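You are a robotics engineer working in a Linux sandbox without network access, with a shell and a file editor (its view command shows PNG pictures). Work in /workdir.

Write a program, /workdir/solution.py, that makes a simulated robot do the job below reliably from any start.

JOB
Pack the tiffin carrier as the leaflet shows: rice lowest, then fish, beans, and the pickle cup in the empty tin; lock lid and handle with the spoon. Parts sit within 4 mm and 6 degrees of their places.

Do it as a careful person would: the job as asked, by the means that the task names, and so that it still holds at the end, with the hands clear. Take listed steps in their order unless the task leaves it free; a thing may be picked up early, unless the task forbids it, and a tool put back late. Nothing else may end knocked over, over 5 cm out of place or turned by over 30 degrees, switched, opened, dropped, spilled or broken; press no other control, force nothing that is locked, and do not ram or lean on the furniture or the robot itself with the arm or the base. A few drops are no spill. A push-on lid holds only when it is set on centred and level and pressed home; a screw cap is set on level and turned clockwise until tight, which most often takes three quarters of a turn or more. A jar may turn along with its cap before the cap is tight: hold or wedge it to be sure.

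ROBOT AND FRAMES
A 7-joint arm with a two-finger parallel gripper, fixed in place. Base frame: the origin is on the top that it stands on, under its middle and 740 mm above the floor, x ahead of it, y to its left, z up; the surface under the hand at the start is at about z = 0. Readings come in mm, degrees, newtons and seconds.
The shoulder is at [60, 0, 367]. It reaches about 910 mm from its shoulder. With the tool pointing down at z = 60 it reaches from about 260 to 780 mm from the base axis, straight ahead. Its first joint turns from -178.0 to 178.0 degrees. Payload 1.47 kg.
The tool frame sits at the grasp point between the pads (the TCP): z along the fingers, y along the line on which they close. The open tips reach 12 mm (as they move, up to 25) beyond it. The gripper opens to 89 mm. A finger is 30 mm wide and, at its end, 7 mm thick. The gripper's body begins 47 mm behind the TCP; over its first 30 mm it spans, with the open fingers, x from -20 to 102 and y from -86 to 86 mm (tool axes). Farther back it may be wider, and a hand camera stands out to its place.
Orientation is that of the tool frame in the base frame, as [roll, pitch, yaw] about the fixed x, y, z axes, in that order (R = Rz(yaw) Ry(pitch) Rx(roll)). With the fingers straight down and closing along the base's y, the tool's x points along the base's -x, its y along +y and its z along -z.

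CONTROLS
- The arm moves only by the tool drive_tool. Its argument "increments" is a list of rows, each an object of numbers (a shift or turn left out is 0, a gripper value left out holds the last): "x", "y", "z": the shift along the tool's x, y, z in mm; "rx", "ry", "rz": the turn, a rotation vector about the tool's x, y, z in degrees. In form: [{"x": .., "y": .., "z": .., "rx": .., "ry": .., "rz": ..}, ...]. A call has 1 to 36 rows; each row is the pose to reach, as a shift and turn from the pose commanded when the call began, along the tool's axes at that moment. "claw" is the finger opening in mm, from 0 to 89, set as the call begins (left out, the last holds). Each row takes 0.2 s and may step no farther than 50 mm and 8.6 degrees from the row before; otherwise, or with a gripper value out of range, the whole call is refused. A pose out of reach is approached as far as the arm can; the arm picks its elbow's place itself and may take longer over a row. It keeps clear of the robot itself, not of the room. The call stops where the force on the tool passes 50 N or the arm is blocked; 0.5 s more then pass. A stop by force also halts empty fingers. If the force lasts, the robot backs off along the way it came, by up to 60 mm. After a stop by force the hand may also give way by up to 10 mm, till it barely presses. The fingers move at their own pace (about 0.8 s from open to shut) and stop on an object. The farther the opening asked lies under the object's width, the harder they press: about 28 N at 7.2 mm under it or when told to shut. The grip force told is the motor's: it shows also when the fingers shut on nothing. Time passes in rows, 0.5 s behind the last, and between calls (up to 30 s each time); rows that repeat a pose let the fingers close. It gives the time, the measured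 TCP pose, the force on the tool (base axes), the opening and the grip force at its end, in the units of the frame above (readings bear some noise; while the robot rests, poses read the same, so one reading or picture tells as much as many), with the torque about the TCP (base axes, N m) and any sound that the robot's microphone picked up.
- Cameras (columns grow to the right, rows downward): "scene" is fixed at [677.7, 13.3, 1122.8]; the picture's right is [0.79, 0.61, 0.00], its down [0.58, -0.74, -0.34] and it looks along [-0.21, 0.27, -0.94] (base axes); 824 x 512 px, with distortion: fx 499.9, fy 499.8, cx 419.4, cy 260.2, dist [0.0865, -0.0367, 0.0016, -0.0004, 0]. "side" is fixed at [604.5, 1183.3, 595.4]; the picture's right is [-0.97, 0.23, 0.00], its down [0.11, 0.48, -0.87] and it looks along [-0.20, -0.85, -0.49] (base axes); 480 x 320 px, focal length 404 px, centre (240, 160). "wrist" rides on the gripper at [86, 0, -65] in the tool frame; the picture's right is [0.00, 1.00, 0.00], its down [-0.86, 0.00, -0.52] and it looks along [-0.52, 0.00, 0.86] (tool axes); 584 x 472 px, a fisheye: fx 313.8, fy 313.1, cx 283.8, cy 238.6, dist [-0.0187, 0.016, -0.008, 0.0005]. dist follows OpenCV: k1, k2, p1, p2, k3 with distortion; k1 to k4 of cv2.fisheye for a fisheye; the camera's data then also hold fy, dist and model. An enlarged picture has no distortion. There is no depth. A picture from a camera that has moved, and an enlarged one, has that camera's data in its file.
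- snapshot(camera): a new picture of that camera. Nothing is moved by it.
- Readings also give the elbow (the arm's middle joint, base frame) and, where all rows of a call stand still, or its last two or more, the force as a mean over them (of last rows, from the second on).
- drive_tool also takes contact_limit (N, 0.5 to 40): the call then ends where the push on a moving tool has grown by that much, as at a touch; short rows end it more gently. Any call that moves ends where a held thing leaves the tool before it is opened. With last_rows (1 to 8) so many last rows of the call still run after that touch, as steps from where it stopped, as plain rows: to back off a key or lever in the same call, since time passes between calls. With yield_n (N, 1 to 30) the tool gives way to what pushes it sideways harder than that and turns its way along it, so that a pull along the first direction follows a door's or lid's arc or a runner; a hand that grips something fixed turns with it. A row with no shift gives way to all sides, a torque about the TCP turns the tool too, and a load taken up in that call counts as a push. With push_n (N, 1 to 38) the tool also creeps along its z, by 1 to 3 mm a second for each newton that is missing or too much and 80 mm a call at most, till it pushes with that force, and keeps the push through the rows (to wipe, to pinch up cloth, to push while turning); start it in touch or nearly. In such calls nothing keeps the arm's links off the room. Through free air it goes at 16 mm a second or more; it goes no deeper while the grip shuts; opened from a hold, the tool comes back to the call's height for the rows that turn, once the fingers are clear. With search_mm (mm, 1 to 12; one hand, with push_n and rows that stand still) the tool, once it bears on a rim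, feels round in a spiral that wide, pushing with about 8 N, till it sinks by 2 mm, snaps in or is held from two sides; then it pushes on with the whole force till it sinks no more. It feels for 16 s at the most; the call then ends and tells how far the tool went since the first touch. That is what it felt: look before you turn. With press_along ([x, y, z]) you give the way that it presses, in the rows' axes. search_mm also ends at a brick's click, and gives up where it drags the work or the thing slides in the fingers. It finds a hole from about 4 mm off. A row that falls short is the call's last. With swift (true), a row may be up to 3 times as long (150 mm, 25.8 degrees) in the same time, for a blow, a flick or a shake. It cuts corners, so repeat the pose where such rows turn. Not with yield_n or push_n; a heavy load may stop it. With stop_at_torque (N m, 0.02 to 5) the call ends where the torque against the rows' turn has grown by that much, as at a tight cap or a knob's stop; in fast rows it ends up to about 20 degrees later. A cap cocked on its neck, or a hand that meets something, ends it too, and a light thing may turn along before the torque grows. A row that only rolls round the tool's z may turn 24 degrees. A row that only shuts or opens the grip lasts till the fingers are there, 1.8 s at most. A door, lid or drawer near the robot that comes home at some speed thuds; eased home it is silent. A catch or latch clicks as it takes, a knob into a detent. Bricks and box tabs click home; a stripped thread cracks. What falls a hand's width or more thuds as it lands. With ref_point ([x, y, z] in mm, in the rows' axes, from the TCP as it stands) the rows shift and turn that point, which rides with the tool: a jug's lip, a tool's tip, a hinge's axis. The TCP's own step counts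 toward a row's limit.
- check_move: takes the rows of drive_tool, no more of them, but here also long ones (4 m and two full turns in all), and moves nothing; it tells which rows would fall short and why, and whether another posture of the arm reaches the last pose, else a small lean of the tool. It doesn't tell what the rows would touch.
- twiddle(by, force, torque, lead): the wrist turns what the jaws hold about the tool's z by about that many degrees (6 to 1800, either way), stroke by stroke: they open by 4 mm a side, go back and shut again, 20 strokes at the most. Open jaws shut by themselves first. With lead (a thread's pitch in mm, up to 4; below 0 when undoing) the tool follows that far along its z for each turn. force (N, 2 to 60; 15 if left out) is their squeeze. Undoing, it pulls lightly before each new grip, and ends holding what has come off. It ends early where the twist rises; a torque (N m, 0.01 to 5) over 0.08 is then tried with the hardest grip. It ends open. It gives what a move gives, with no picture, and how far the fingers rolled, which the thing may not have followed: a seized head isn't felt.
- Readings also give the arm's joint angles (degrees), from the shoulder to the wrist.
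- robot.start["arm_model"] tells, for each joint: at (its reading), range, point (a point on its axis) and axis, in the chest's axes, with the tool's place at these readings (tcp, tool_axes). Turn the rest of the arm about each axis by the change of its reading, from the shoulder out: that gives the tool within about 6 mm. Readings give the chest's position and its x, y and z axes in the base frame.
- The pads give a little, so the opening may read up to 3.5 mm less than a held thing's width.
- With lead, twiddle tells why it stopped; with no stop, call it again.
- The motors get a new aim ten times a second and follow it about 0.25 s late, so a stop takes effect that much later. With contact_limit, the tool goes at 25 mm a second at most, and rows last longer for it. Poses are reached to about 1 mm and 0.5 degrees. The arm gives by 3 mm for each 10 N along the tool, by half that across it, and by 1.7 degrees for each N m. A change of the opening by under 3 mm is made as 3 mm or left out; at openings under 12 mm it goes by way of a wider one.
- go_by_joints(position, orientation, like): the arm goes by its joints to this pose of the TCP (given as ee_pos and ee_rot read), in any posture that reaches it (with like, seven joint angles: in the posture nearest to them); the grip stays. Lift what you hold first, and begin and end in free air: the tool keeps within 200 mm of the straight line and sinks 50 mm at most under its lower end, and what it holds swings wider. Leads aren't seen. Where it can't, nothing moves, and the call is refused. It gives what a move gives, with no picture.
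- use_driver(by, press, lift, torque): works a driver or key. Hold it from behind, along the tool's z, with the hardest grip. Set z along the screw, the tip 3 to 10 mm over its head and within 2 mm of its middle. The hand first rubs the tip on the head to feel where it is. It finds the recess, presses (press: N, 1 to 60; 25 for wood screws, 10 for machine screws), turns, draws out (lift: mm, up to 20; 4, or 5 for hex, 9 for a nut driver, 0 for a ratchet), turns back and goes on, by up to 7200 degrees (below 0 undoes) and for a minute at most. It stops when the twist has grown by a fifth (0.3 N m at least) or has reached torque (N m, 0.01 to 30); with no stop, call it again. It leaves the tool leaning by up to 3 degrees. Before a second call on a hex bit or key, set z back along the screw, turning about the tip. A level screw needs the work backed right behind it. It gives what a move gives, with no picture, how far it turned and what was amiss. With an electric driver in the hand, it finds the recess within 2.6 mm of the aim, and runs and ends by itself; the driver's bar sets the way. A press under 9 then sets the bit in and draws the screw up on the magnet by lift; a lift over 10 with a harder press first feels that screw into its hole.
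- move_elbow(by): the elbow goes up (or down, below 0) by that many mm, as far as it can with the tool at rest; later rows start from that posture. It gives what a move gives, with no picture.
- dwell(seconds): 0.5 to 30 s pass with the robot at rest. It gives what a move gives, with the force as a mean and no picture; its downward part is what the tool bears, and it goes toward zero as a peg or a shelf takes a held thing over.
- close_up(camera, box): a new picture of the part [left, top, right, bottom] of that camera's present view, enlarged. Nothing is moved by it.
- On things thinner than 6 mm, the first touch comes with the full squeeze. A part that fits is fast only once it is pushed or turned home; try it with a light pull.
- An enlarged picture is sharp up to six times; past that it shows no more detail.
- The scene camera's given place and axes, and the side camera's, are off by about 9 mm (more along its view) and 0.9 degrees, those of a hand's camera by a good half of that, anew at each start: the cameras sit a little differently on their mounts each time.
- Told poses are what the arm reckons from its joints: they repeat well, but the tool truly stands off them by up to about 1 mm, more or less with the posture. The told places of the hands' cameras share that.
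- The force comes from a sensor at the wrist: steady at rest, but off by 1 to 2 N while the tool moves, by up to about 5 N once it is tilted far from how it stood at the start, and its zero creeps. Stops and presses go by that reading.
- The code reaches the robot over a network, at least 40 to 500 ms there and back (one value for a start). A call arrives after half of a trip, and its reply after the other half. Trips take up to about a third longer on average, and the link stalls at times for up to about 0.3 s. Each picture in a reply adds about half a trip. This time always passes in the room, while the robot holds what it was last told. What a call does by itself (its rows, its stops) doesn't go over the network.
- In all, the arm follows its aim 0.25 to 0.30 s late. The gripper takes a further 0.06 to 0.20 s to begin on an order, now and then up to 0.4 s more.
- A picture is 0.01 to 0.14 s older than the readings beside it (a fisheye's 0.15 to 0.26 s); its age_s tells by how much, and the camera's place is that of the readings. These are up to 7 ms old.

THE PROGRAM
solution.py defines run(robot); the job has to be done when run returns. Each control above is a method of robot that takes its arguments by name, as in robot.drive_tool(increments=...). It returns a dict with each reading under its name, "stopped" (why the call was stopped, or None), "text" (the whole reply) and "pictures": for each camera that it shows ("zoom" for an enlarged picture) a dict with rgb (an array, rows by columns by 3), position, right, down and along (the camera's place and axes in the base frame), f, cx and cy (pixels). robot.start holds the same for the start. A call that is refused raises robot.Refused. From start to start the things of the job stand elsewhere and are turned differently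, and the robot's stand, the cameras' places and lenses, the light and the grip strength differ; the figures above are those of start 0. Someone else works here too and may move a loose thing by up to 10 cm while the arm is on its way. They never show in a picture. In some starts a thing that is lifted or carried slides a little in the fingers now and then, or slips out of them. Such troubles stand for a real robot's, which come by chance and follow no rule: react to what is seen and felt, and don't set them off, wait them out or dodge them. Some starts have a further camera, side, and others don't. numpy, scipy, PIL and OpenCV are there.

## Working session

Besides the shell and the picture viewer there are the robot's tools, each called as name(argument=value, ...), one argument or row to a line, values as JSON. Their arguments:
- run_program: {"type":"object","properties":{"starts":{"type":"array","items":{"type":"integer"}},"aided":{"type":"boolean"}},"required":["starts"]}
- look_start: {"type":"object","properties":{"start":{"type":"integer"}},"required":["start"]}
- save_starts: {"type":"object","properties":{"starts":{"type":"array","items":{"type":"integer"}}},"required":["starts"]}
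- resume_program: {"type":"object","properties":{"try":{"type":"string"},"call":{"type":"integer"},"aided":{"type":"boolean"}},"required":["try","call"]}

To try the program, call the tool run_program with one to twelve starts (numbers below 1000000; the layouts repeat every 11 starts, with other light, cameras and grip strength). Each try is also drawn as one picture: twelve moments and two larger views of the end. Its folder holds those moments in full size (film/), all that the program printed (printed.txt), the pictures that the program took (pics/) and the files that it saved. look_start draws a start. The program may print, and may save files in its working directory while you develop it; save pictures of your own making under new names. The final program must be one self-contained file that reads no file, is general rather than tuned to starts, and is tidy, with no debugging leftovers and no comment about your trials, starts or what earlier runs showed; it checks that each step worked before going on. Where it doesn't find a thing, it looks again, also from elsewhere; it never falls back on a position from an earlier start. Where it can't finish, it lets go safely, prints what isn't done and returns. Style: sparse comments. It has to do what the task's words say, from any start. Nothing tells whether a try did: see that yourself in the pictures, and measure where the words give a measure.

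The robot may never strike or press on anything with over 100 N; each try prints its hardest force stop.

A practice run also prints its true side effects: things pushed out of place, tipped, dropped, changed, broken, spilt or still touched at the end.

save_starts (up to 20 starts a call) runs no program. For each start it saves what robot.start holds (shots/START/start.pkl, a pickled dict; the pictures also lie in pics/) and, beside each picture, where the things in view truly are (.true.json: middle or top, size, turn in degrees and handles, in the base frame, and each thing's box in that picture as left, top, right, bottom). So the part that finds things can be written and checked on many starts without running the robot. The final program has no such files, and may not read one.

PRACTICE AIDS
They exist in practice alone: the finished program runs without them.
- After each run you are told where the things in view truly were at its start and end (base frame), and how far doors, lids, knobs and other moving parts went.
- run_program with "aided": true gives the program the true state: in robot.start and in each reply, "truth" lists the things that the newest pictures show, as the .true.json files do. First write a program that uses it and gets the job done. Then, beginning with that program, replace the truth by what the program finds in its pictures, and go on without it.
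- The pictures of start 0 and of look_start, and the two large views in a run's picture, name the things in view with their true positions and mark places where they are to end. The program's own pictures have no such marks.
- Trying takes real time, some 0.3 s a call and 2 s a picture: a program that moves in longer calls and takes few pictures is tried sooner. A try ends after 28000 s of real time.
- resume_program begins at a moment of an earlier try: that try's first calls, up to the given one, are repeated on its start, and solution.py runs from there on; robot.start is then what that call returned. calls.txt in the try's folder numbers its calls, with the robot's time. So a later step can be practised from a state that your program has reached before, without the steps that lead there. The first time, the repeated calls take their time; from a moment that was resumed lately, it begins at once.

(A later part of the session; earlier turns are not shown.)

```bash
cd /workdir; cat src/a_geom.py src/b_shapes.py src/c_view.py
```

```text
"""Packs the tiffin carrier: rice, fish, beans, empty tin, pickle cup, lid, handle, spoon.

Lengths are in mm and angles in degrees. Poses are 4x4 matrices. A thing's own frame has
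its origin under its middle and its x axis along its ears, uprights or length.
"""
from collections import namedtuple
from contextlib import suppress
from functools import cached_property
from itertools import product

import cv2
import numpy as np
from numpy.linalg import inv, norm
from scipy.ndimage import binary_opening
from scipy.optimize import least_squares
from scipy.spatial import ConvexHull
from scipy.spatial.transform import Rotation

RANDOM = np.random.default_rng(0)


class Trouble(Exception):
    """A step did not work and has to be begun again."""


# ------------------------------------------------------------------ poses and solids

def pose(x=0.0, y=0.0, z=0.0, yaw=0.0, pitch=0.0, roll=0.0):
    T = np.eye(4)
    T[:3, :3] = Rotation.from_euler('ZYX', [yaw, pitch, roll], degrees=True).as_matrix()
    T[:3, 3] = x, y, z
    return T


def lifted(T, height):
    return pose(z=height) @ T


def twist(v):
    T = pose(*v[:3])
    T[:3, :3] = Rotation.from_rotvec(v[3:], degrees=True).as_matrix()
    return T


def untwist(T):
    return np.r_[T[:3, 3], Rotation.from_matrix(T[:3, :3]).as_rotvec(degrees=True)]


def apart(A, B):
    """Distance and angle between two poses."""
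    v = untwist(inv(A) @ B)
    return norm(v[:3]), norm(v[3:])


def apply(T, points):
    return np.asarray(points, float) @ np.swapaxes(T[..., :3, :3], -1, -2) + T[..., None, :3, 3]


def unit(v):
    return v / norm(v, axis=-1, keepdims=True)


def heading(T):
    return np.degrees(np.arctan2(T[1, 0], T[0, 0]))


def wrap(angle, period=360):
    return (angle + period / 2) % period - period / 2


Solid = namedtuple('Solid', 'at half corner')


def box(x, y, z, corner=0.0, at=np.eye(4)):
    spans = np.array([x, y, z], float)
    return Solid(at @ pose(*spans.mean(1)), np.ptp(spans, axis=1) / 2, corner)


def drum(r, z, at=np.eye(4)):
    return box((-r, r), (-r, r), z, r, at)


def moved(solids, T):
    return [s._replace(at=T @ s.at) for s in solids]


def circle(r, z, n=72, ry=None, x=0.0):
    a = np.linspace(0, 2 * np.pi, n + 1)
    return np.c_[x + r * np.cos(a), (ry or r) * np.sin(a), np.full(n + 1, z)]


def hull(solid):
    """Points on the top and bottom of a solid."""
    if solid.corner == solid.half[0]:
        return apply(solid.at, np.vstack([circle(solid.corner, z * solid.half[2], 12) for z in (-1, 1)]))
    return apply(solid.at, solid.half * list(product(np.linspace(-1, 1, 5), (-1, 0, 1), (-1, 1))))


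def gap(solid, points):
    """Signed distance of points from a box with rounded corners."""
    q = np.abs((points - solid.at[:3, 3]) @ solid.at[:3, :3]) - solid.half

    def join(a, b):
        return np.hypot(np.maximum(a, 0), np.maximum(b, 0)) + np.minimum(np.maximum(a, b), 0)
    return join(join(q[..., 0] + solid.corner, q[..., 1] + solid.corner) - solid.corner, q[..., 2])


# ------------------------------------------------------------------ the things

def level(corners, z):
    return np.c_[corners, np.full(len(corners), z)]


def outline(path, bright=1, offset=0.0, step=2.0):
    """Edge samples (point, tangent, offset, bright); the surface lies left of the path."""
    path, rows = np.asarray(path, float), []
    for a, b in zip(path, path[1:]):
        n = max(1, round(norm(b - a) / step))
        rows += [[*(a + (b - a) * (i + 0.5) / n), *(b - a) / norm(b - a), offset, bright] for i in range(n)]
    return np.array(rows)


def wire(path, radius, bright=1):
    return np.vstack([outline(path, bright, radius, 4), outline(path[::-1], bright, radius, 4)])


def shifted(edges, T):
    return np.c_[apply(T, edges[:, :3]), edges[:, 3:6] @ T[:3, :3].T, edges[:, 6:]]


def both_ends(*edges):
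    edges = np.vstack(edges)
    return np.vstack([edges, shifted(edges, pose(yaw=180))])


def ears(z, start=(49.5, 50), outer=(61.2, 13.4), inner=(58.2, 10.5)):
    def bow(x0, x, y):
        return level([(x0, -y), (x, -y), (x, y), (x0, y)], z)
    return both_ends(outline(bow(start[0], *outer), step=1.5), outline(bow(start[1], *inner)[::-1], step=1.5))


def uprights():
    edges = [outline(level([(53.3, -3), (56.1, -3), (56.1, 3), (53.3, 3), (53.3, -3)], 211.3), step=1)]
    for x, s in product((53.3, 56.1), (-1, 1)):
        edges.append(outline([(x, 9 * s, 10), (x, 9 * s, 170)], 0, step=8))
        edges.append(outline([(x, 9 * s, 170), (x, 9 * s, 201), (x, 3 * s, 211.3)], 0))
        edges.append(outline([(x, 0, 190.4), (x, 6 * s, 190.4), (x, 6 * s, 197.2), (x, 0, 197.2)], 0))
    return both_ends(*edges)


def bail(roll=0):
    """The handle's legs and bar; the bar's outline is that seen from above with the handle rolled so far."""
    legs = [wire([(43.8, 11.4 * s, 12), (41.8, 11.6 * s, 31), (33.8, 4.3 * s, 53)], 1.7, 0) for s in (-1, 1)]
    bar = both_ends(shifted(outline(circle(7.2, 0, 24), 0), pose(31, pitch=90)), outline([(-28, 8.5, 0), (28, 8.5, 0)], 0))
    return np.vstack([both_ends(*legs), shifted(bar, pose(z=52.5, roll=-roll))])


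def band(r0, r1):
    return np.vstack([circle(r, 0, 48)[1:, :2] for r in np.linspace(r0, r1, 5)])


def field(x, y, mirror=False):
    points = np.array(list(product(np.linspace(*x, 25), np.linspace(*y, 5))))
    return np.vstack([points, -points]) if mirror else points


def tin(*patches):
    return Shape(np.vstack([wire(circle(48.65, 43.9), 1.4), ears(38.3)]),
                 [drum(50, (0, 44)), box((-61, 61), (-13, 13), (30, 37.5))],
                 [*patches, ('table', 45, band(54, 62))])


def sheet(z):
    return -95 + 148 * z / 265


def stem(z):
    side = [(49, 4.6), (-85.5, 4.6), (TIP, 1.9)]
    return outline(level(side + [(x, -y) for x, y in side[::-1]], z), 0, step=5)


def bowl(scale, step):
    return outline(circle(22.6 * scale, 8, 48, 15.1 * scale, BOWL), 0, step=step)


# edges: for exact fits; solids: for clearance and hiding; patches and turns: for the rough search;
# lie: the thing's pose over the place that the search finds.
Shape = namedtuple('Shape', 'edges solids patches turns lie', defaults=[(0,), np.eye(4)])
BOWL, TIP = 72.4, -93.2
SHAPES = {
    'frame': Shape(np.vstack([outline(circle(59.9, 4.8), step=5), uprights()]),
                   [drum(60, (0, 3)), *(box((x - 1.4, x + 1.4), (-9, 9), (0, 204)) for x in (-54.7, 54.7))],
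                   [('pale', 4, band(5, 45)), ('pale', 4, band(52, 57)), ('table', 4, band(64, 72))]),
    'rice': tin(('pale', 45, band(5, 44)), ('busy', 35, band(3, 25))),
    'fish': tin(('red', 45, band(5, 42))),
    'beans': tin(('green', 45, band(5, 42))),
    'empty': tin(('pale', 45, band(28, 46)), ('plain', 35, band(2, 20))),
    'cup': Shape(wire(circle(22.9, 29, 48), 1.1), [drum(24, (0, 29))],
                 [('red', 30, band(2, 17)), ('table', 30, band(28, 36))]),
    'lid': Shape(np.vstack([outline(circle(50.1, 10), step=4), ears(10.3)]),
                 [drum(50, (0, 9)), box((-61, 61), (-13, 13), (4, 9.5)), drum(9, (9, 25))],
                 [('pale', 10, band(18, 46)), ('dark', 22, band(1, 5)), ('table', 10, band(54, 62))]),
    'handle': Shape(np.vstack([ears(11.6, (0, 0), (61, 13.1), (58.2, 10.8)), bail()]),
                    [box((-61, 61), (-13, 13), (0, 11)), drum(8.6, (-31, 31), pose(z=52.5, pitch=90))],
                    [('dark', 55, field((-28, 28), (-3, 3))), ('table', 12, field((-55, 55), (26, 34), True)),
                     ('busy', 12, field((45, 60), (-12, 12), True)), ('table', 12, field((68, 76), (-12, 12), True))],
                    range(0, 180, 8)),
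    'spoon': Shape(np.vstack([bowl(1, 9), bowl(0.93, 9), stem(7.5)]),
                   [box((-94, 50), (-4.5, 4.5), (5, 7)), box((50, 94), (-15, 15), (0, 7), 15)],
                   [('pale', 8, field((58, 86), (-7, 7))), ('pale', 8, field((-88, 48), (-1.5, 1.5))),
                    ('unpale', 8, field((-45, 45), (10, 16), True)), ('table', 8, field((-90, 90), (26, 32), True))],
                   range(0, 360, 4)),
    'rest': Shape(both_ends(outline(level([(50, -19.8), (60, -19.8), (60, 19.8), (50, 19.8), (50, -19.8)], 18.8), 0)),
                  [box((-62.5, 62.5), (-20, 20), (0, 4)), *(box((x - 5, x + 5), (-20, 20), (0, 19.5)) for x in (-55, 55))],
                  [('brown', 10, field((-56, 56), (9, 16), True)), ('table', 10, field((-56, 56), (28, 34), True)),
                   ('table', 10, field((70, 78), (-18, 18), True))],
                  range(0, 180, 6)),
    'leaflet': Shape(None, [box((-215, 215), (-8, 8), (0, 308), at=pose(y=-95, roll=-29.2)),
                            box((-215, 215), (-40, 4), (0, 268), at=pose(y=97, roll=9.4))],
                     [*((colour, z, field((-200, 200), (sheet(z) - 3, sheet(z) + 3)))
                        for colour, z in (('pale', 10), ('print', 70), ('print', 150), ('pale', 255))),
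                      ('table', 0, field((-200, 200), (-115, -105))),
                      *(('unpale', 60, field((s * 220, s * 235), (sheet(60) - 25, sheet(60) + 25))) for s in (-1, 1))],
                     range(0, 360, 4)),
}

FALLEN = {
    'handle': Shape(np.vstack([shifted(outline(level([(-61, 0), (61, 0), (61, 11.6), (-61, 11.6), (-61, 0)], 13.1)),
                                       pose(roll=90)), bail(-105)]),
                    SHAPES['handle'].solids,
                    [('dark', 12, field((-28, 28), (22, 29))), ('pale', 33, field((-58, 58), (-19, -13))),
                     ('table', 8, field((-30, 30), (2, 11))), ('table', 15, field((-58, 58), (-46, -38)))],
                    range(0, 360, 8), pose(0, -25, 21.8, roll=-105)),
    'spoon': SHAPES['spoon']._replace(edges=np.vstack([bowl(1, 9), stem(5)]), lie=pose(z=7.7, roll=180)),
}

# ------------------------------------------------------------------ pictures

UNSEEN = 0.4


def soft(x, width):
    return 0.5 + 0.5 * np.tanh(x / width)


def blur(image, sigma):
    return cv2.GaussianBlur(image, (0, 0), sigma)


def sample(image, uv, outside=0.0):
    uv = np.clip(uv, -9, 9999).astype(np.float32)
    return cv2.remap(image, uv[..., 0], uv[..., 1], cv2.INTER_LINEAR, borderValue=outside)


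def plan_grid(cell):
    return np.meshgrid(np.arange(-250, 1000, cell), np.arange(-900, 1000, cell))


class View:
    """A picture with its camera, and the solids that stand in the way of it."""

    def __init__(self, picture, correction=np.eye(4), blockers=()):
        self.picture, self.blockers = picture, list(blockers)
        self.told = pose(*picture['position'])
        self.told[:3, :3] = Rotation.from_matrix(np.c_[picture['right'], picture['down'], picture['along']]).as_matrix()
        self.camera = self.told @ correction
        self.size = np.array(picture['rgb'].shape[1::-1])

    def project(self, points, camera=None):
        p, camera = self.picture, self.camera if camera is None else camera
        X = (points - camera[:3, 3]) @ camera[:3, :3]
        xy = X[..., :2] / np.maximum(X[..., 2:], 1e-3)
        r, k = np.maximum(norm(xy, axis=-1, keepdims=True), 1e-9), p.get('dist')
        if k is not None and p.get('model') == 'fisheye':
            a = np.arctan(r)
            xy = xy / r * a * np.polyval([*k[3::-1], 1], a * a)
        elif k is not None:
            xy = xy * np.polyval([k[1], k[0], 1], np.minimum(r, 1.3) ** 2)
        return xy * [p['f'], p.get('fy', p['f'])] + [p['cx'], p['cy']]

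    def sees(self, points, solids=()):
        uv = self.project(points)
        ray = self.camera[:3, 3] - points
        length = norm(ray, axis=1, keepdims=True)
        trail = points[:, None] + (ray / length)[:, None] * np.geomspace(1.5, length, 48, axis=1)
        clear = ((uv > 4) & (uv < self.size - 5)).all(1)
        for solid in [*solids, *self.blockers]:
            clear &= gap(solid, trail).min(1) > -0.7
        return clear

    @cached_property
    def log(self):
        return np.log(blur(self.picture['rgb'].astype(np.float32), 0.8) + 8)

    @cached_property
    def colours(self):
        """How well each pixel matches each colour; the table sets white balance and exposure."""
        red, light, blue = np.moveaxis(self.log, 2, 0)
        green, warm = light - (red + blue) / 2, (red - blue) / 2
        table = (green > 0.14) & (np.abs(warm) < 0.2)
        if table.any():
            warm, light = warm - np.median(warm[table]), light - np.median(light[table])
        detail = blur(np.abs(light - blur(light, 2)), 2)
        noise = np.median(detail[table]) if table.any() else 0.0
        grey = soft(0.12 - green, 0.04) * soft(0.26 - warm, 0.06)
        maps = dict(table=soft(green - 0.11, 0.04) * soft(0.14 - warm, 0.05),
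                    pale=grey * soft(light + 0.3, 0.12),
                    dark=soft(0.16 - green, 0.06) * soft(0.3 - warm, 0.08) * soft(-0.3 - light, 0.15),
                    red=soft(warm - 0.5, 0.12) * soft(0.25 - green, 0.1),
                    brown=soft(warm - 0.25, 0.08) * soft(0.15 - green, 0.06),
                    green=soft(green - 0.18, 0.08) * soft(warm - 0.13, 0.05),
                    busy=soft(detail - noise - 0.012, 0.012))
        maps.update(unpale=1 - maps['pale'], plain=1 - maps['busy'],
                    print=maps['pale'] * np.minimum(1, 2.5 * blur(maps['busy'], 8)))
        return maps

    def table_sides(self):
        """The edges of the table top as rows (a, b, c): a x + b y + c is how far a point lies beyond."""
        x, y = plan_grid(8)
        green = sample(self.colours['table'], self.project(np.dstack([x, y, 0 * x]))) > 0.5
        green = binary_opening(green, iterations=3)
        return ConvexHull(np.c_[x[green], y[green]]).equations

    def search(self, patches, yaws, solids, z0, cell):
        """The few best places for a pattern of colour patches, as (score, pose)."""
        hidden = np.zeros(self.size[::-1], np.uint8)
        for solid in [*solids, *self.blockers]:
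            uv = np.clip(self.project(hull(solid)), -2000, 2000).astype(np.int32)
            cv2.fillConvexPoly(hidden, cv2.convexHull(uv), 1)
        x, y = plan_grid(cell)
        plans = [sample(np.where(hidden, UNSEEN, self.colours[colour]).astype(np.float32),
                        self.project(np.dstack([x, y, np.full(x.shape, z0 + z)])), UNSEEN) for colour, z, _ in patches]
        best, turn = np.zeros(x.shape, np.float32), np.zeros(x.shape)
        for yaw in yaws:
            score = 1.0
            for plan, (_, _, points) in zip(plans, patches):
                cells = np.rint(points @ pose(yaw=yaw)[:2, :2].T / cell).astype(int)
                n = np.abs(cells).max()
                kernel = np.zeros((2 * n + 1, 2 * n + 1), np.float32)
                np.add.at(kernel, (cells[:, 1] + n, cells[:, 0] + n), 1 / len(cells))
                score = score * cv2.filter2D(plan, -1, kernel)
            turn[score > best] = yaw
            best = np.maximum(best, score)
        found = []
        for _ in range(4):
            i = np.unravel_index(best.argmax(), best.shape)
            found.append((float(best[i]), pose(x[i], y[i], z0, turn[i])))
            best[np.hypot(x - x[i], y - y[i]) < 60] = 0
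        return found
```

```bash
cd /workdir; cat src/d_fit.py src/e_plan.py src/f_arm.py
```

```text
# ------------------------------------------------------------------ exact fits to edges

Fit = namedtuple('Fit', 'pose support edges pixels')
FLAT = np.array([1, 1, 0, 0, 0, 1.0])


def trace(view, edges):
    """Pixel, outward normal and pixels per mm of edge samples given in the base frame."""
    uv = view.project(edges[:, :3])
    along = view.project(edges[:, :3] + 0.1 * edges[:, 3:6]) - uv
    normal = along[:, ::-1] * [-1, 1] / (norm(along, axis=1, keepdims=True) + 1e-9)
    scale = view.picture['f'] / ((edges[:, :3] - view.camera[:3, 3]) @ view.camera[:3, 2])
    return uv + normal * (scale * edges[:, 6])[:, None], normal, scale


def crossings(view, uv, normal, bright, span):
    """Strength and exact place of the edges met along each normal, for steps from -span to span."""
    steps = np.arange(-span - 2, span + 3)
    line = uv[:, None] + steps[:, None] * normal[:, None]
    side = (normal[:, ::-1] * [1, -1])[:, None]
    log = np.mean([sample(view.log, line + k * side, (4, 4, 4)) for k in (-3, -1.5, 0, 1.5, 3)], 0)
    metal = 2 * log.min(2) - 1.2 * log.max(2)
    change = norm(log[:, :-2] - log[:, 2:], axis=2) / np.sqrt(3)
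    rise = np.where(bright[:, None] > 0, np.maximum(metal[:, :-2] - metal[:, 2:], 0.25 * change), change)
    a, b, c = rise[:, :-2], rise[:, 1:-1], rise[:, 2:]
    peak = (b > a) & (b >= c)
    return peak * b ** 2 / (b ** 2 + 0.05 ** 2), steps[2:-2] + peak * (c - a) / (4 * b - 2 * a - 2 * c + 1e-9)


def fit(view, edges, solids, guess, spread, pivot=None):
    """Moves a model from its guessed pose onto the picture's edges.

    spread: how far it may be off along and about the axes of pivot (its own, if none).
    """
    pivot, spread = guess if pivot is None else pivot, np.array(spread, float)
    edges = edges[view.sees(apply(guess, edges[:, :3]), moved(solids, guess))]
    if len(edges) < 25:
        return Fit(guess, 0.0, edges[:0], np.zeros((0, 2)))
    rows, state = np.arange(len(edges)), np.zeros(6)

    def placed(s):
        return pivot @ twist(s * spread) @ inv(pivot) @ guess

    for width in (1, 0.6, 0.35, 0.2, 0.1, 0, 0, 0, 0):
        uv, normal, scale = trace(view, shifted(edges, placed(state)))
        slope = np.stack([((trace(view, shifted(edges, placed(state + 0.01 * e)))[0] - uv) * normal).sum(1) * 100
                          for e in np.eye(6)], 1)
        play = width * np.median(norm(slope, axis=1))
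        slack = max(0.3 * play, 0.3 * np.median(scale), 1.0)
        span = int(3 * (play + slack)) + 2
        strength, place = crossings(view, uv, normal, edges[:, 7], span)
        if width:
            near = np.zeros_like(strength)
            for k in range(-int(2 * slack), int(2 * slack) + 1):
                near = np.maximum(near, np.roll(strength, k, 1) * np.exp(-0.5 * (k / slack) ** 2))
            tries = RANDOM.normal(size=(2500, 6)) * width * (spread > 0)
            tries[0] = 0
            score = near[rows, np.clip(np.rint(tries @ slope.T).astype(int) + span, 0, 2 * span)].mean(1)
            state = state + tries[np.argmax(score - 0.002 * ((state + tries) ** 2).sum(1))]
        else:
            weight = strength * np.exp(-0.5 * (place / slack) ** 2)
            pick = weight.argmax(1)
            weight, miss = weight[rows, pick], place[rows, pick]
            weighted = slope.T * weight / (8 * slack ** 2)
            state = state + np.linalg.solve(weighted @ slope + np.eye(6), weighted @ miss - state)
    good = weight > 0.3
    return Fit(placed(state), weight.mean(), edges[good], (uv + normal * miss[:, None])[good])


def fit_any_turn(view, edges, solids, guess):
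    """As fit, for a round thing whose turn is not known."""
    on_circles = np.abs((edges[:, :2] * edges[:, 3:5]).sum(1)) + np.abs(edges[:, 5]) < 1e-6
    centred = fit(view, edges[on_circles], solids, guess, [8, 8, 0, 0, 0, 0]).pose

    def support(T):
        model = shifted(edges, T)
        model = model[view.sees(model[:, :3], moved(solids, T))]
        if len(model) < 25:
            return 0.0
        uv, normal, scale = trace(view, model)
        span = int(np.median(scale)) + 1
        strength, place = crossings(view, uv, normal, model[:, 7], span)
        return (strength * np.exp(-(place / span) ** 2)).max(1).mean()
    turns = sorted((centred @ pose(yaw=yaw) for yaw in range(0, 180, 3)), key=support)
    return max((fit(view, edges, solids, T, 2 * FLAT) for T in turns[-3:]), key=lambda f: f.support)


def fit_best(view, shape, guesses, spread, pivot):
    """The best fit from several guesses, the likeliest first; pivot is given in the thing's frame."""
    results = [fit(view, shape.edges, shape.solids, T, spread, T @ pivot) for T in guesses]
    best = max(results, key=lambda r: r.support - np.dot([0.003, 0.008], apart(guesses[0], r.pose)))
    return fit(view, shape.edges, shape.solids, best.pose, np.minimum(spread, 1), best.pose @ pivot)


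def fit_spoon(view, guess):
    """Fits a spoon on its rest, across it or on the table. Only the bowl's rim tells the right side from the wrong."""
    eye, ends = view.camera[:3, 3], apply(guess, [(BOWL, 0, 7), (TIP, 0, 7)])

    def lying(shape, heights):
        guesses = []
        for pair in [*heights, (21, 21), (7, 22), (7, 45), (21, 2), (32, 6)]:
            bowl, tip = eye + (ends - eye) * ((pair - eye[2]) / (ends[:, 2] - eye[2]))[:, None]
            x, y, z = unit(bowl - tip)
            turn = pose(*bowl, *np.degrees([np.arctan2(y, x), -np.arcsin(z)]))
            guesses.append(turn @ pose(*-shape.lie[:3, 3]) @ shape.lie @ pose(-BOWL, 0, -7))
        return fit_best(view, shape, guesses, [5, 5, 3, 3, 2.5, 3], pose(BOWL, 0, 7))
    right, wrong = lying(SHAPES['spoon'], [(7, 2), (11, 2)]), lying(FALLEN['spoon'], [(1, 1), (5, 1)])
    return wrong if wrong.support > right.support + 0.16 else right

# ------------------------------------------------------------------ room for the arm

SHOULDER = np.array([60, 0, 367.0])
UPPER_ARM, FOREARM = 297.7, 351.2
STAND = [box((-140, 140), (-130, 230), (66, 100)), drum(118, (0, 66)), drum(70, (100, 400), pose(60))]
TABLE = [box((-2000, 2000), (-2000, 2000), (-500, 0))]
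BLOCKED = 50.0


def fingertip(opening):
    return np.interp(opening, [30, 48, 60, 89], [25, 23, 21, 12])


def hand_balls(opening):
    """The hand as balls (x, y, z, radius) in the tool frame."""
    tip, y = fingertip(opening), opening / 2
    pairs = [(8, y + 4, tip - 7, 7), (-8, y + 4, tip - 7, 7), (6, y + 8, tip - 25, 11), (-6, y + 8, tip - 25, 11),
             (0, y + 16, tip - 50, 19), (0, 42 + 0.6 * y, -50, 20), (0, 25, -72, 27), (0, 14, -105, 36)]
    return np.vstack([pairs, np.multiply(pairs, [1, -1, 1, 1]),
                      [(0, 0, -145, 47), (0, 0, -195, 50), (0, 0, -247, 52), (90, 0, -76, 25), (62, 0, -105, 14)]])


def hand_solids(opening):
    tip, y = fingertip(opening), opening / 2
    side = [box((-16, 16), (y - 0.5, y + 9), (tip - 55, tip + 1)), box((-16, 16), (y, y + 17), (tip - 60, tip - 18)),
            box((-16, 16), (y + 5, y + 36), (-70, tip - 42)), box((-16, 16), (y + 5, 64 + 0.6 * y), (-70, -30))]
    return side + moved(side, pose(yaw=180)) + [box((-21, 21), (-52, 52), (-85, -46))]


def arm_shape(tools):
    """Wrist and elbow with the elbow on top, and how far the arm is from stretched, folded and leaning back."""
    z = tools[:, :3, 2]
    flange = tools[:, :3, 3] - 247 * z
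    out = unit((flange - SHOULDER) * [1, 1, 0])
    wrist = flange - 76 * unit(out - z * (out * z).sum(1, keepdims=True))
    span = wrist - SHOULDER
    d = norm(span, axis=1)
    rise = (np.arctan2(span[:, 2], (span * out).sum(1))
            + np.arccos(np.clip((UPPER_ARM ** 2 + d ** 2 - FOREARM ** 2) / (2 * UPPER_ARM * d), -1, 1)))
    elbow = SHOULDER + UPPER_ARM * (out * np.cos(rise)[:, None] + np.outer(np.sin(rise), [0, 0, 1]))
    return wrist, elbow, np.c_[641 - d, d - 142, 200 + UPPER_ARM * np.cos(rise)]


def polar(T):
    """A tool pose as bearing, radius, height, spin of the wrist, pitch and roll."""
    x, y, z = T[:3, 3] - SHOULDER * [1, 1, 0]
    yaw, pitch, roll = Rotation.from_matrix(T[:3, :3]).as_euler('ZYX', degrees=True)
    bearing = np.degrees(np.arctan2(y, x))
    return np.array([bearing, np.hypot(x, y), z, wrap(yaw - bearing), pitch, wrap(roll - 180)])


def from_polar(q):
    q = np.atleast_2d(q)
    a = np.radians(q[:, 0])
    T = np.tile(np.eye(4), (len(q), 1, 1))
    T[:, :3, :3] = Rotation.from_euler('ZYX', np.c_[q[:, 0] + q[:, 3], q[:, 4], q[:, 5] + 180], degrees=True).as_matrix()
    T[:, :3, 3] = np.c_[SHOULDER[0] + q[:, 1] * np.cos(a), q[:, 1] * np.sin(a), q[:, 2]]
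    return T


def progress(knots):
    """Way gone at each knot of a polar path; a degree of turn counts as 3 mm or more."""
    step = np.diff(knots, axis=0)
    shift = norm(np.c_[np.radians(step[:, 0]) * np.maximum(knots[1:, 1], knots[:-1, 1]), step[:, 1:3]], axis=1)
    turn = norm(np.c_[step[:, 0] + step[:, 3], step[:, 4:]], axis=1)
    return np.r_[0, np.cumsum(np.hypot(shift, 3 * turn) + 1e-6)]


def along(knots, ways):
    return from_polar(np.stack([np.interp(ways, progress(knots), column) for column in knots.T], 1))


def brink(sides, points):
    """0 for points well inside the table's sides, 1 at its edge, more beyond."""
    return np.clip(1 + (points[..., :2] @ sides[:, :2].T + sides[:, 2]).max(-1) / 220, 0, 2) ** 2


class Room:
    """Obstacles, each as (solids, clearance wished for), as met by the hand and its load."""

    def __init__(self, obstacles, opening, load=(), sides=None):
        self.obstacles, self.sides = [solids for solids, _ in obstacles], sides
        self.wish = np.array([wish for _, wish in obstacles] + [25, 40, 130], float)
        self.load = np.vstack([np.zeros((0, 3)), *map(hull, load)])
        self.balls = np.vstack([hand_balls(opening), np.insert(self.load, 3, 1, axis=1)])

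    def clearance(self, tools):
        wrist, elbow, limits = arm_shape(tools)
        forearm = wrist[:, None] + (elbow - wrist)[:, None] * np.linspace(0, 0.6, 4)[:, None]
        points = np.hstack([apply(tools, self.balls[:, :3]), forearm])
        radii = np.r_[self.balls[:, 3], [52] * 4]
        return np.c_[np.transpose([np.min([(gap(s, points) - radii).min(1) for s in solids], 0)
                                   for solids in self.obstacles]), limits]

    def cramp(self, clearance, least):
        return (np.clip(1 - clearance / self.wish, 0, 2) ** 2 + BLOCKED * (clearance < least)).sum(1)

    def risk(self, tools):
        """How much harm the load would do if it fell: it is best low, far from the edge and not over other things."""
        if not len(self.load):
            return 0.0
        points = apply(tools, self.load[::3])
        shadow = points * [1, 1, 0] + [0, 0, 12]
        over = np.min([gap(s, shadow).min(1) for solids in self.obstacles for s in solids], 0) < 10
        fall = (10 + points[..., 2].min(1).clip(0)) / 25
        return np.mean(fall * (1 + 3 * brink(self.sides, points.mean(1))) + 4 * over)

    def cost(self, *tools):
        """How awkward the worst of these tool poses is, BLOCKED or more if it can't be taken; each may be an array."""
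        flat = np.reshape(tools, (-1, 4, 4))
        wrist, elbow, _ = arm_shape(flat)
        spin, turn = (np.degrees(np.abs(np.arctan2((flat[:, :3, 1] * lead).sum(1), (flat[:, :3, 0] * lead).sum(1))))
                      for lead in ((flat[:, :3, 3] - SHOULDER) * [1, 1, 0], wrist - elbow))
        twisted = (flat[:, 2, 2] > -0.82) & (np.maximum(spin, turn) > 145)
        costs = self.cramp(self.clearance(flat), 2) + 0.2 * (spin / 180) ** 2 + (spin / 175) ** 12 + BLOCKED * twisted
        return costs.reshape(np.shape(tools)[:-2]).max(0)

    def route(self, start, goal):
        """Polar knots of a short, roomy and safe way between two polar poses."""
        ends = self.clearance(from_polar([start, goal])).min(0)
        least = np.minimum(ends, np.minimum(0.6 * self.wish, 22)) - 2
        if (self.clearance(from_polar(goal)) < -3).any():
            raise Trouble('the place is out of reach')

        def price(knots, limit):
            length = progress(knots)[-1]
            if length >= limit:
                return np.inf, False
            tools = along(knots, np.linspace(0, length, int(length / 14) + 3))
            cramp = self.cramp(self.clearance(tools), least)
            return length * (1 + 8 * cramp.mean() + self.risk(tools)), cramp.max() < BLOCKED

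        def draft(shares):
            return start + (goal - start) * np.r_[0, shares, 1][:, None]
        best = draft([0.25, 0.5, 0.75])
        lowest, free = price(best, np.inf)
        if free and (lowest < 1.1 * progress(best)[-1] or progress(best)[-1] < 60):
            return best
        for i in range(900):
            if free and i >= (300 if len(self.load) else 120):
                return best
            if i % 300 < 50:
                knots = draft(np.sort(RANDOM.random(3) ** [2, 1, 0.3]))
                knots[1:4, 2] = RANDOM.choice([start[2], goal[2]]) + RANDOM.uniform(0, 160) * RANDOM.random(3)
            else:
                knots = best.copy()
            nudge = RANDOM.normal(size=(3, 4)) * [8, 60, 50, 10] * RANDOM.random((3, 1)) ** 3
            knots[1:4, :4] += nudge
            knots[1:4, 3] = np.clip(knots[1:4, 3], min(start[3], goal[3], -150), max(start[3], goal[3], 150))
            cost, clear = price(knots, lowest)
            if cost < lowest:
                best, lowest, free = knots, cost, clear
        if not free:
            raise Trouble('no free way')
        return best

# ------------------------------------------------------------------ the robot

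class Arm:
    def __init__(self, robot):
        self.robot = robot
        self.read(robot.start)
        self.lens = View(robot.start['pictures']['wrist'])
        self.mount = inv(self.tool) @ self.lens.told
        self.correction, self.scene_shift = np.eye(4), np.eye(4)

    def read(self, reply):
        self.tool = pose(*reply['ee_pos'], *reply['ee_rot'][::-1])
        self.opening, self.force = reply['grip_width'], np.array(reply['ft_force'], float)
        self.joints, self.elbow = reply['joint angles'], np.array(reply['elbow'], float)

    def drive(self, path, **options):
        """Runs a row for each pose. False if the robot stopped early."""
        path = list(path)
        while path:
            rows = [untwist(inv(self.tool) @ T) for T in path[:34]]
            rows = rows[:next((i for i, row in enumerate(rows) if norm(row[3:]) > 160), len(rows))]
            aim, path = path[len(rows) - 1], path[len(rows):]
            rows += [] if path else rows[-1:] * 2
            reply = self.robot.drive_tool(
                increments=[dict(zip(('x', 'y', 'z', 'rx', 'ry', 'rz'), row.tolist())) for row in rows], **options)
            self.read(reply)
            if reply['stopped']:
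                return False
            shift, turn = apart(self.tool, aim)
            if shift > 9 or turn > 3:
                raise Trouble('the arm fell short')
        return True

    def line(self, goal, step=15, **options):
        shift, turn = apart(self.tool, goal)
        n = int(max(shift / step, turn / min(6, step / 2))) + 1
        way = untwist(inv(self.tool) @ goal)
        return self.drive([self.tool @ twist(way * (i + 1) / n) for i in range(n)], **options)

    def settle(self, goal, step=15):
        for _ in range(3):
            shift, turn = apart(self.tool, goal)
            if shift < 0.35 and turn < 0.2:
                return
            if not self.line(goal, step):
                raise Trouble('the arm was stopped')

    def travel(self, goal, room):
        start = polar(self.tool)
        start[3] = wrap(start[3] + self.joints[6]) - self.joints[6]
        knots = room.route(start, polar(goal))
        length = progress(knots)[-1]
        ways, speed = [0], 0
        while ways[-1] < length:
            speed = min(speed + 6, 24, 4 + np.sqrt(8 * (length - ways[-1])))
            ways.append(ways[-1] + speed)
        path = along(knots, ways[1:])
        for leg in np.array_split(path, len(path) // 30 + 1):
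            if not self.drive(leg):
                raise Trouble('the arm was stopped')
            self.raise_elbow()

    def raise_elbow(self):
        if arm_shape(self.tool[None])[1][0, 2] - self.elbow[2] > 15 and abs(self.joints[6]) < 150:
            self.read(self.robot.move_elbow(by=300))

    def untangle(self):
        """Back to the plain posture; only for an empty hand in free air."""
        bearing, _, _, spin, _, _ = polar(self.tool)
        if abs(self.joints[2]) > 40 or abs(self.joints[4]) > 60:
            turn = Rotation.from_matrix(self.tool[:3, :3]).as_euler('xyz', degrees=True)
            self.read(self.robot.go_by_joints(position=self.tool[:3, 3].tolist(), orientation=turn.tolist(),
                                              like=[float(bearing), 0, 0, 110, 0, 70, float(-spin)]))

    def grip(self, opening):
        self.read(self.robot.drive_tool(increments=[{}] * 4, claw=float(opening)))

    def preview(self, tool, blockers=()):
        """The hand camera's view from this tool pose, to judge what it would show."""
        view = View(self.lens.picture, blockers=moved([*hand_solids(self.opening), *blockers], tool))
        view.camera = tool @ self.mount @ self.correction
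        return view

    def scene(self):
        view = View(self.robot.snapshot(camera='scene')['pictures']['scene'])
        view.camera = self.scene_shift @ view.told
        return view

    def snapshot(self, blockers=()):
        picture = self.robot.snapshot(camera='wrist')['pictures']['wrist']
        return View(picture, self.correction, self.preview(self.tool, blockers).blockers)

    def close_up(self, points, margin, blockers=()):
        """An enlarged picture of these points from the hand camera, with margin mm around them."""
        view = self.preview(self.tool, blockers)
        uv = view.project(np.vstack([points + step for step in margin * np.vstack([np.eye(3), -np.eye(3)])]))
        low, high = np.clip(uv.min(0), 0, view.size - 60), np.clip(uv.max(0), 0, view.size)
        corners = [*map(int, low), *map(int, np.maximum(high, low + 60))]
        picture = self.robot.close_up(camera='wrist', box=corners)['pictures']['zoom']
        return View(picture, self.correction, view.blockers)
```

```bash
cd /workdir; sed -n 1,330p src/g_job.py
```

```text
# ------------------------------------------------------------------ the job

def hold(x, y, z, depth, yaw=0, lean=0, roll=0):
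    """The tool pose that has the thing's point (x, y, z) between the pads, depth beyond the TCP."""
    return pose(x, y, z, yaw, lean, 180 + roll) @ pose(z=-depth)


# opening, width, release: the jaws before, during and after the grip; creep: how far they feel on for the table;
# righting: for a fallen thing, the tool poses in the thing's frame by which it is put down upright.
Grip = namedtuple('Grip', 'awkward tool opening width release creep righting', defaults=[0, ()])


def wall_grips(bearings, leans):
    return [Grip(abs(lean) / 40, pose(yaw=side + bearing) @ hold(0, 47.4, 45 + abs(lean) / 6, 9, yaw, lean), 26, 5.5, 18)
            for side, bearing, yaw, lean in product((0, 180), bearings, (0, 180), leans)]


def cup_grips(leans):
    return [Grip(abs(lean) / 40, hold(0, 0, 15 + abs(lean) / 5, 14, yaw, lean), 68, 47.4, 57)
            for yaw, lean in product(range(0, 360, 30), leans)]


def knob_grips(leans):
    return [Grip(abs(lean) / 40, hold(0, 0, 20 + abs(lean) / 4, 19, yaw, lean), 40, 17.4, 34)
            for yaw, lean in product(range(0, 360, 30), leans)]


def bar_grips(leans):
    return [Grip(np.hypot(lean, roll) / 40, hold(0, 0, 52, 8, yaw, lean, roll), 40, 16.4, 34)
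            for yaw, lean, roll in product((0, 180), leans, (0, 14, -14, 27, -27))]


def bowl_grips():
    """Best deep, and leaning so that the camera sees the tip."""
    return [Grip((11 - bite) / 8 + abs(15 - lean) / 60, hold(BOWL, 0, 7, 25 - bite, 0, lean), 42, 29.4, 42)
            for lean, bite in product((15, 8, 0), (11, 8, 6))]


def stem_grips(side, depth):
    return [Grip(0.3 + abs(x - 10) / 60 + abs(lean) / 8,
                 pose(z=6.25, roll=side) @ hold(x, 0, abs(lean) / 6, depth, yaw, lean), 24, 8.8, 20, 8)
            for x, yaw, lean in product((30, 10, -25, -70), (0, 180), (0, 20, -20))]


def spoon_turners():
    """Grips on an upturned bowl. The spoon is stood on its tip, and pivots in the fingers as it is laid down."""
    def tool(lean, yaw):
        return pose(BOWL, 0, 7, 0, lean, 180) @ pose(6, 0, -17, yaw)
    return [Grip(0, tool(180 - lean, yaw), 44, 29.4, 42, 0,
                 [pose(TIP, 0, 5, pitch=-rise) @ pose(-TIP, 0, -5) @ tool(pitch + rise, yaw)
                  for rise, pitch in zip((64, 46, 28, 10), np.linspace(116 - lean, 38, 4))])
            for lean, yaw in ((40, 0), (50, 0), (35, 180))]


def base_grips():
    return [Grip(0.5 + abs(lean) / 40, pose(roll=90) @ hold(x, 5.8, 0, 25, yaw, -lean if yaw else lean), 30, 11.4, 24)
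            for (x, lean), yaw in product(((0, 0), (60, 30), (-60, -30), (58, 50), (-58, -50)), (0, 180))]


def handle_turners():
    """Grips on the bar of a handle that lies on its side. It is let go leaning a little, and tips upright."""
    tools = [pose(z=52.5, roll=87) @ hold(0, -1.5, 0, 27, yaw) for yaw in (0, 180)]
    return [Grip(0, tool, 24, 16.4, 26, 8, [pose(z=3, roll=-13) @ tool @ pose(z=5)]) for tool in tools]


# seat: height in the carrier; grips: those that do for packing; spare: those that only do for moving it;
# fallen: those for a part that has fallen over.
Part = namedtuple('Part', 'seat grips spare fallen', defaults=[()])
PARTS = {
    **{name: Part(4 + 40 * i, wall_grips([0], (0, 9, -9)), wall_grips((0, 22, -22, 42, -42), (18, -18, 32, -32)))
       for i, name in enumerate(('rice', 'fish', 'beans', 'empty'))},
    'cup': Part(129, cup_grips((0, 14, -14)), cup_grips((30, -30, -45))),
    'lid': Part(164, knob_grips((0, 12, -12)), knob_grips((28, -28, -42))),
    'handle': Part(177, bar_grips((0, 14, -14, 27, -27)), bar_grips((45, -45)), base_grips() + handle_turners()),
    'spoon': Part(185, bowl_grips(), stem_grips(0, 26.5), stem_grips(180, 28.5) + spoon_turners()),
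}
SHIFTY = ('cup', 'spoon')
SURE = 0.42
SPINS = (0, 60, -60, 120, -120)
UPRIGHTS = SHAPES['frame'].solids[1:]
WINDOW = pose(54.7, 0, 193.8)
SPOON_SHIFT = 13.5
SPOON_HOME = WINDOW[0, 3] - TIP - SPOON_SHIFT + 0.5


def threaded(side, pitch, depth):
    """The spoon on the carrier with its tip depth past the near window; it levels out as it goes in."""
    return pose(yaw=side) @ WINDOW @ pose(pitch=pitch * np.clip(1 - depth / 40, 0, 1)) @ pose(-TIP - depth, 0, -6.25)


def cheapest(options):
    return min(options, key=lambda option: option[0])


class Job:
    def __init__(self, robot):
        self.robot, self.arm = robot, Arm(robot)
        self.at, self.packed = {}, {}
        self.held, self.grip, self.grasp = None, None, None
        self.lost = set()
        self.sides = View(robot.start['pictures']['scene']).table_sides()
        self.calibrated = False

    # ---- what is where

    def carrier(self):
        """The frame with what is packed on it."""
        frame = SHAPES['frame']
        top = [name for name in self.packed if name not in ('cup', 'handle', 'spoon')][-1:]
        patches = [(colour, z + PARTS[name].seat, points) for name in top
                   for colour, z, points in SHAPES[name].patches if colour != 'plain']
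        top += [name for name in ('handle', 'spoon') if name in self.packed]
        return Shape(np.vstack([frame.edges, *(shifted(SHAPES[name].edges, self.packed[name]) for name in top)]),
                     frame.solids + [s for name, T in self.packed.items() for s in moved(SHAPES[name].solids, T)],
                     patches or frame.patches)

    def shape(self, name):
        return self.carrier() if name == 'frame' else FALLEN[name] if self.fallen(name) else SHAPES[name]

    def fallen(self, name):
        return name in FALLEN and name in self.at and self.at[name][2, 2] < 0.5

    def solids(self, name):
        return moved(self.shape(name).solids, self.at[name]) if name in self.at else []

    def load(self):
        return moved(SHAPES[self.held].solids, self.grasp) if self.held else []

    def on_carrier(self, name):
        return name in PARTS and name in self.at and norm(self.at[name][:2, 3] - self.at['frame'][:2, 3]) < 40

    def around(self, *skip, **wishes):
        wishes = {'frame': 30, 'leaflet': 45, 'rest': 15, **wishes}
        return [(STAND, 25)] + [(self.solids(name), wishes.get(name, 25)) for name in self.at if name not in (*skip, self.held)]

    def room(self):
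        return Room(self.around(frame=80) + [(TABLE, 18 if self.held else 90)], self.arm.opening, self.load(), self.sides)

    def travel(self, goal):
        self.arm.travel(goal, self.room())

    def candidates(self, view, name):
        shapes = [self.carrier() if name == 'frame' else SHAPES[name]]
        if name in self.lost and name in FALLEN and name != 'spoon':
            shapes.append(FALLEN[name])
        others = [other for other in self.at if self.packed and (other == 'frame') != (name == 'frame')]
        solids = [s for other in others for s in self.solids(other)]
        found = [(score, T @ shape.lie) for shape in shapes for score, T in
                 view.search(shape.patches, shape.turns, solids, 10 * (name == 'spoon'), 8 if name == 'leaflet' else 4)]
        return sorted(found, key=lambda item: -item[0])

    def sightings(self, names):
        """Likely places of things in both cameras' pictures, as (score, name, pose)."""
        near, far = ({name: self.candidates(view, name) for name in names}
                     for view in (self.arm.snapshot(), self.arm.scene()))
        offsets = [near[n][0][1][:3, 3] - far[n][0][1][:3, 3] for n in names if near[n][0][0] > 0.5 < far[n][0][0]]
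        offsets = [offset for offset in offsets if norm(offset) < 50]
        offset = pose(*np.median(offsets, 0)) if offsets else np.eye(4)
        self.arm.scene_shift = offset @ self.arm.scene_shift
        return ([(score, name, T) for name in names for score, T in near[name]]
                + [(score, name, offset @ T) for name in names for score, T in far[name]])

    def survey(self, wanted=()):
        """Brings the places of all loose things up to date, from as many lookouts as the wanted ones take."""
        known = dict(self.at)
        fixed = [name for name in known if self.calibrated and (name == 'frame' or self.on_carrier(name))]
        names = [name for name in SHAPES if name not in (*self.packed, *fixed)]
        found = [(0.3 if name in wanted else 0.5, name, known[name]) for name in names if name in known]
        for turn in (-20, 20, -45, 0):
            self.travel(from_polar([polar(known['frame'])[0] + turn, 450, 380, 0, -20, 0])[0])
            self.arm.untangle()
            if self.calibrated and not self.measure('frame'):
                self.spot('frame')
            for score, name, T in self.sightings(names):
                stayed = self.calibrated and name in known and norm(T[:2, 3] - known[name][:2, 3]) < 25 and score > 0.3
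                found.append((score + 0.2, name, known[name]) if stayed else (score, name, T))
            best = {name: (1, self.at[name]) for name in fixed}
            for score, name, T in sorted(found, key=lambda item: -item[0]):
                rivals = [other for n, (_, other) in best.items() if {n, name} != {'spoon', 'rest'}]
                if name not in best and score >= 0.3 and all(norm(T[:2, 3] - other[:2, 3]) > 45 for other in rivals):
                    best[name] = score, T
            self.at.update({name: T for name, (_, T) in best.items()})
            if all(name in best and best[name][0] > 0.5 for name in wanted):
                return

    def viewpoint(self, name, spins=SPINS, angle=14):
        """A tool pose from which the hand camera sees the thing at that angle from the fingers."""
        target = lifted(self.at[name], 110 if name == 'frame' else 25)
        bearing, room, options = polar(target)[0], self.room(), []
        for spin, lean, far in product(spins, (-14, 0, 14, -28), (0, 60)):
            tool = (pose(*target[:3, 3], bearing + spin, lean, 180) @ pose(pitch=-angle)
                    @ pose(z=-(310 if name == 'frame' else 270) - far) @ pose(pitch=angle) @ pose(*-self.arm.mount[:3, 3]))
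            options.append((room.cost(tool) + ((lean + angle) / 45) ** 2 + far / 400, tool))
        return cheapest(options)[1]

    def measure(self, name, rough=False):
        """Fits a thing at rest in a close-up from where the hand is; tells whether it is there."""
        shape, guess, spread = self.shape(name), self.at[name], 5 if rough else 3
        view = self.arm.close_up(apply(guess, shape.edges[:, :3]), 8 + 2 * spread, self.load())
        if name != 'frame':
            view.blockers += moved(UPRIGHTS, self.at['frame']) if self.on_carrier(name) else self.solids('frame')
        if name == 'spoon' and rough:
            result = fit_spoon(view, guess)
        elif name == 'spoon':
            result = fit_best(view, shape, [guess], [3, 3, 3, 3, 2.5, 3], pose(BOWL, 0, 7))
        elif self.fallen(name):
            result = fit_best(view, shape, [guess], [spread, spread, 1.5, 2, 1.5, spread], inv(shape.lie))
        else:
            if rough and len(shape.turns) == 1 and name != 'cup':
                guess, spread = fit_any_turn(view, shape.edges, shape.solids, guess).pose, 1.5
            result = fit(view, shape.edges, shape.solids, guess, [spread, spread, 0.7, 0, 0, spread * (name != 'cup')])
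            if name == 'frame' and self.packed and result.support > SURE:
                result = fit(view, SHAPES['frame'].edges, shape.solids, result.pose, [1, 1, 0.5, 0, 0, 1])
            result = result._replace(pose=lifted(result.pose, guess[2, 3] - result.pose[2, 3]))
        there = result.support > (0.68 if name == 'spoon' and rough else SURE)
        if there:
            self.at[name] = result.pose
        return there

    def nearby(self, name):
        """Rough poses of what looks like the thing from where the hand is; near its last known place first."""
        found = [(norm(T[:2, 3] - self.at[name][:2, 3]) / 600 - score, T)
                 for score, T in self.candidates(self.arm.snapshot(self.load()), name) if score > 0.2]
        return [T for _, T in sorted(found, key=lambda item: item[0])]

    def spot(self, name):
        last = self.at[name]
        for T in self.nearby(name)[:2]:
            self.at[name] = T
            if self.measure(name, rough=True):
                return True
        self.at[name] = last
        return False

    def find(self, name):
        for spins in (SPINS, SPINS[1:], SPINS[3:]):
            if spins != SPINS:
                self.lost.add(name)
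                self.survey([name])
            if name in self.at:
                self.travel(self.viewpoint(name, spins))
                if self.on_carrier(name) and self.measure(name) or self.spot(name):
                    return
        raise Trouble(f'the {name} is not to be seen')

    def calibrate(self):
        """Finds how the hand camera really sits on its mount, from views of the bare frame."""
        self.survey(SHAPES)
        shape, shots = SHAPES['frame'], []
        for spin, angle in ((0, 14), (0, 24), (95, 22), (95, 6), (-95, 14)):
            self.travel(self.viewpoint('frame', (spin,), angle))
            guess = self.at['frame'] if shots else [*self.nearby('frame'), self.at['frame']][0]
            view = self.arm.close_up(apply(guess, shape.edges[:, :3]), 25)
            guess = guess if shots else fit_any_turn(view, shape.edges, shape.solids, guess).pose
            result = fit_best(view, shape, [lifted(guess, z) for z in (0, 6, -6, 12, -12, 18, -18)],
                              [6, 6, 3, 0.5, 0.5, 2], pose(z=110))
            if result.support < SURE:
                raise Trouble('the frame is not to be seen')
            self.at['frame'] = pose(*result.pose[:2, 3], 0, heading(result.pose))
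            shots.append((view, result))

        def misses(x):
            rows = [x[:6] / [3, 3, 7, 0.5, 0.5, 0.5]]
            for view, result in shots:
                frame = self.at['frame'] @ pose(x[6], x[7], 0, x[8])
                seen = inv(view.camera) @ result.pose
                error = untwist(inv(frame @ pose(z=110)) @ view.told @ twist(x[:6]) @ seen @ pose(z=110))
                rows.append(error / [0.4, 0.4, 0.6, 0.15, 0.15, 0.2])
            return np.concatenate(rows)
        solution = least_squares(misses, np.zeros(9), loss='soft_l1')
        if np.abs(solution.fun).max() > 8:
            raise Trouble('the frame has moved')
        self.arm.correction = twist(solution.x[:6])
        self.at['frame'] = self.at['frame'] @ pose(*solution.x[6:8], 0, solution.x[8])
        self.calibrated = True

    # ---- taking

    def placing(self, name, grasp, release):
        """The best way to bring a part held like this to its seat, as (cost, its poses on the carrier in turn)."""
        frame = self.at['frame']
        if name == 'spoon':
            room = Room(self.around(name, frame=10), release)
            ways = [(-pitch / 40 + brink(self.sides, (frame @ threaded(side, 0, -22))[:3, 3]),
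                     [threaded(side, pitch, depth) for depth in (-22, 0, 20, 40, SPOON_HOME)])
                    for side, pitch in product((0, 180), (0, -8, -15, -22))]
        else:
            room = Room(self.around(name, 'frame') + [(moved(UPRIGHTS, frame), 15)], release)
            ways = [(0, [pose(z=z, yaw=yaw) for z in (222, 180, PARTS[name].seat)])
                    for yaw in range(0, 360, 30 if name == 'cup' else 180)]
        return cheapest((extra + room.cost(*(frame @ T @ inv(grasp) for T in way)), way) for extra, way in ways)

    def reach_cost(self, name, tool, grip, inside=False):
        """How awkward it is to bring the open hand to a tool pose, or to each of many."""
        if inside:
            obstacles = self.around(name, 'frame') + [(moved(UPRIGHTS, self.at['frame']), 15)]
        else:
            obstacles = self.around(name, rest=5 if name == 'spoon' else 15) + [(TABLE, 4)]
        return grip.awkward + Room(obstacles, grip.opening).cost(tool, tool @ pose(z=-45), lifted(tool, 20))

    def ranked(self, name, grips):
        """The grips by which the part can be taken where it lies, as (cost, grip), best first."""
        options = [(self.reach_cost(name, self.at[name] @ grip.tool, grip, self.on_carrier(name)), grip) for grip in grips]
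        return sorted((option for option in options if option[0] < BLOCKED), key=lambda option: option[0])

    def packing_cost(self, name, grip):
        return self.placing(name, inv(grip.tool), grip.release)[0]

    def grab(self, name, grip):
        """Puts the open fingers at their place on the thing, after a last look, and shuts them."""
        arm = self.arm
        arm.grip(grip.opening)
        self.travel(self.at[name] @ grip.tool @ pose(z=-45))
        if not self.measure(name):
            raise Trouble(f'the {name} has moved')
        goal = self.at[name] @ grip.tool
        arm.settle(goal @ pose(z=-45))
        if not arm.line(goal, 4, contact_limit=4) and apart(arm.tool, goal)[0] > grip.creep / 2:
            raise Trouble(f'the fingers met something at the {name}')
        if grip.creep:
            arm.line(goal @ pose(z=grip.creep), 0.6, contact_limit=2.5)
        self.grip, self.grasp = grip, inv(arm.tool) @ self.at[name] if grip.creep else inv(grip.tool)
        arm.grip(0)
        if not self.still_held():
            arm.grip(grip.opening)
            raise Trouble(f'the fingers missed the {name}')
        self.held = name

    def take(self, name, grip):
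```

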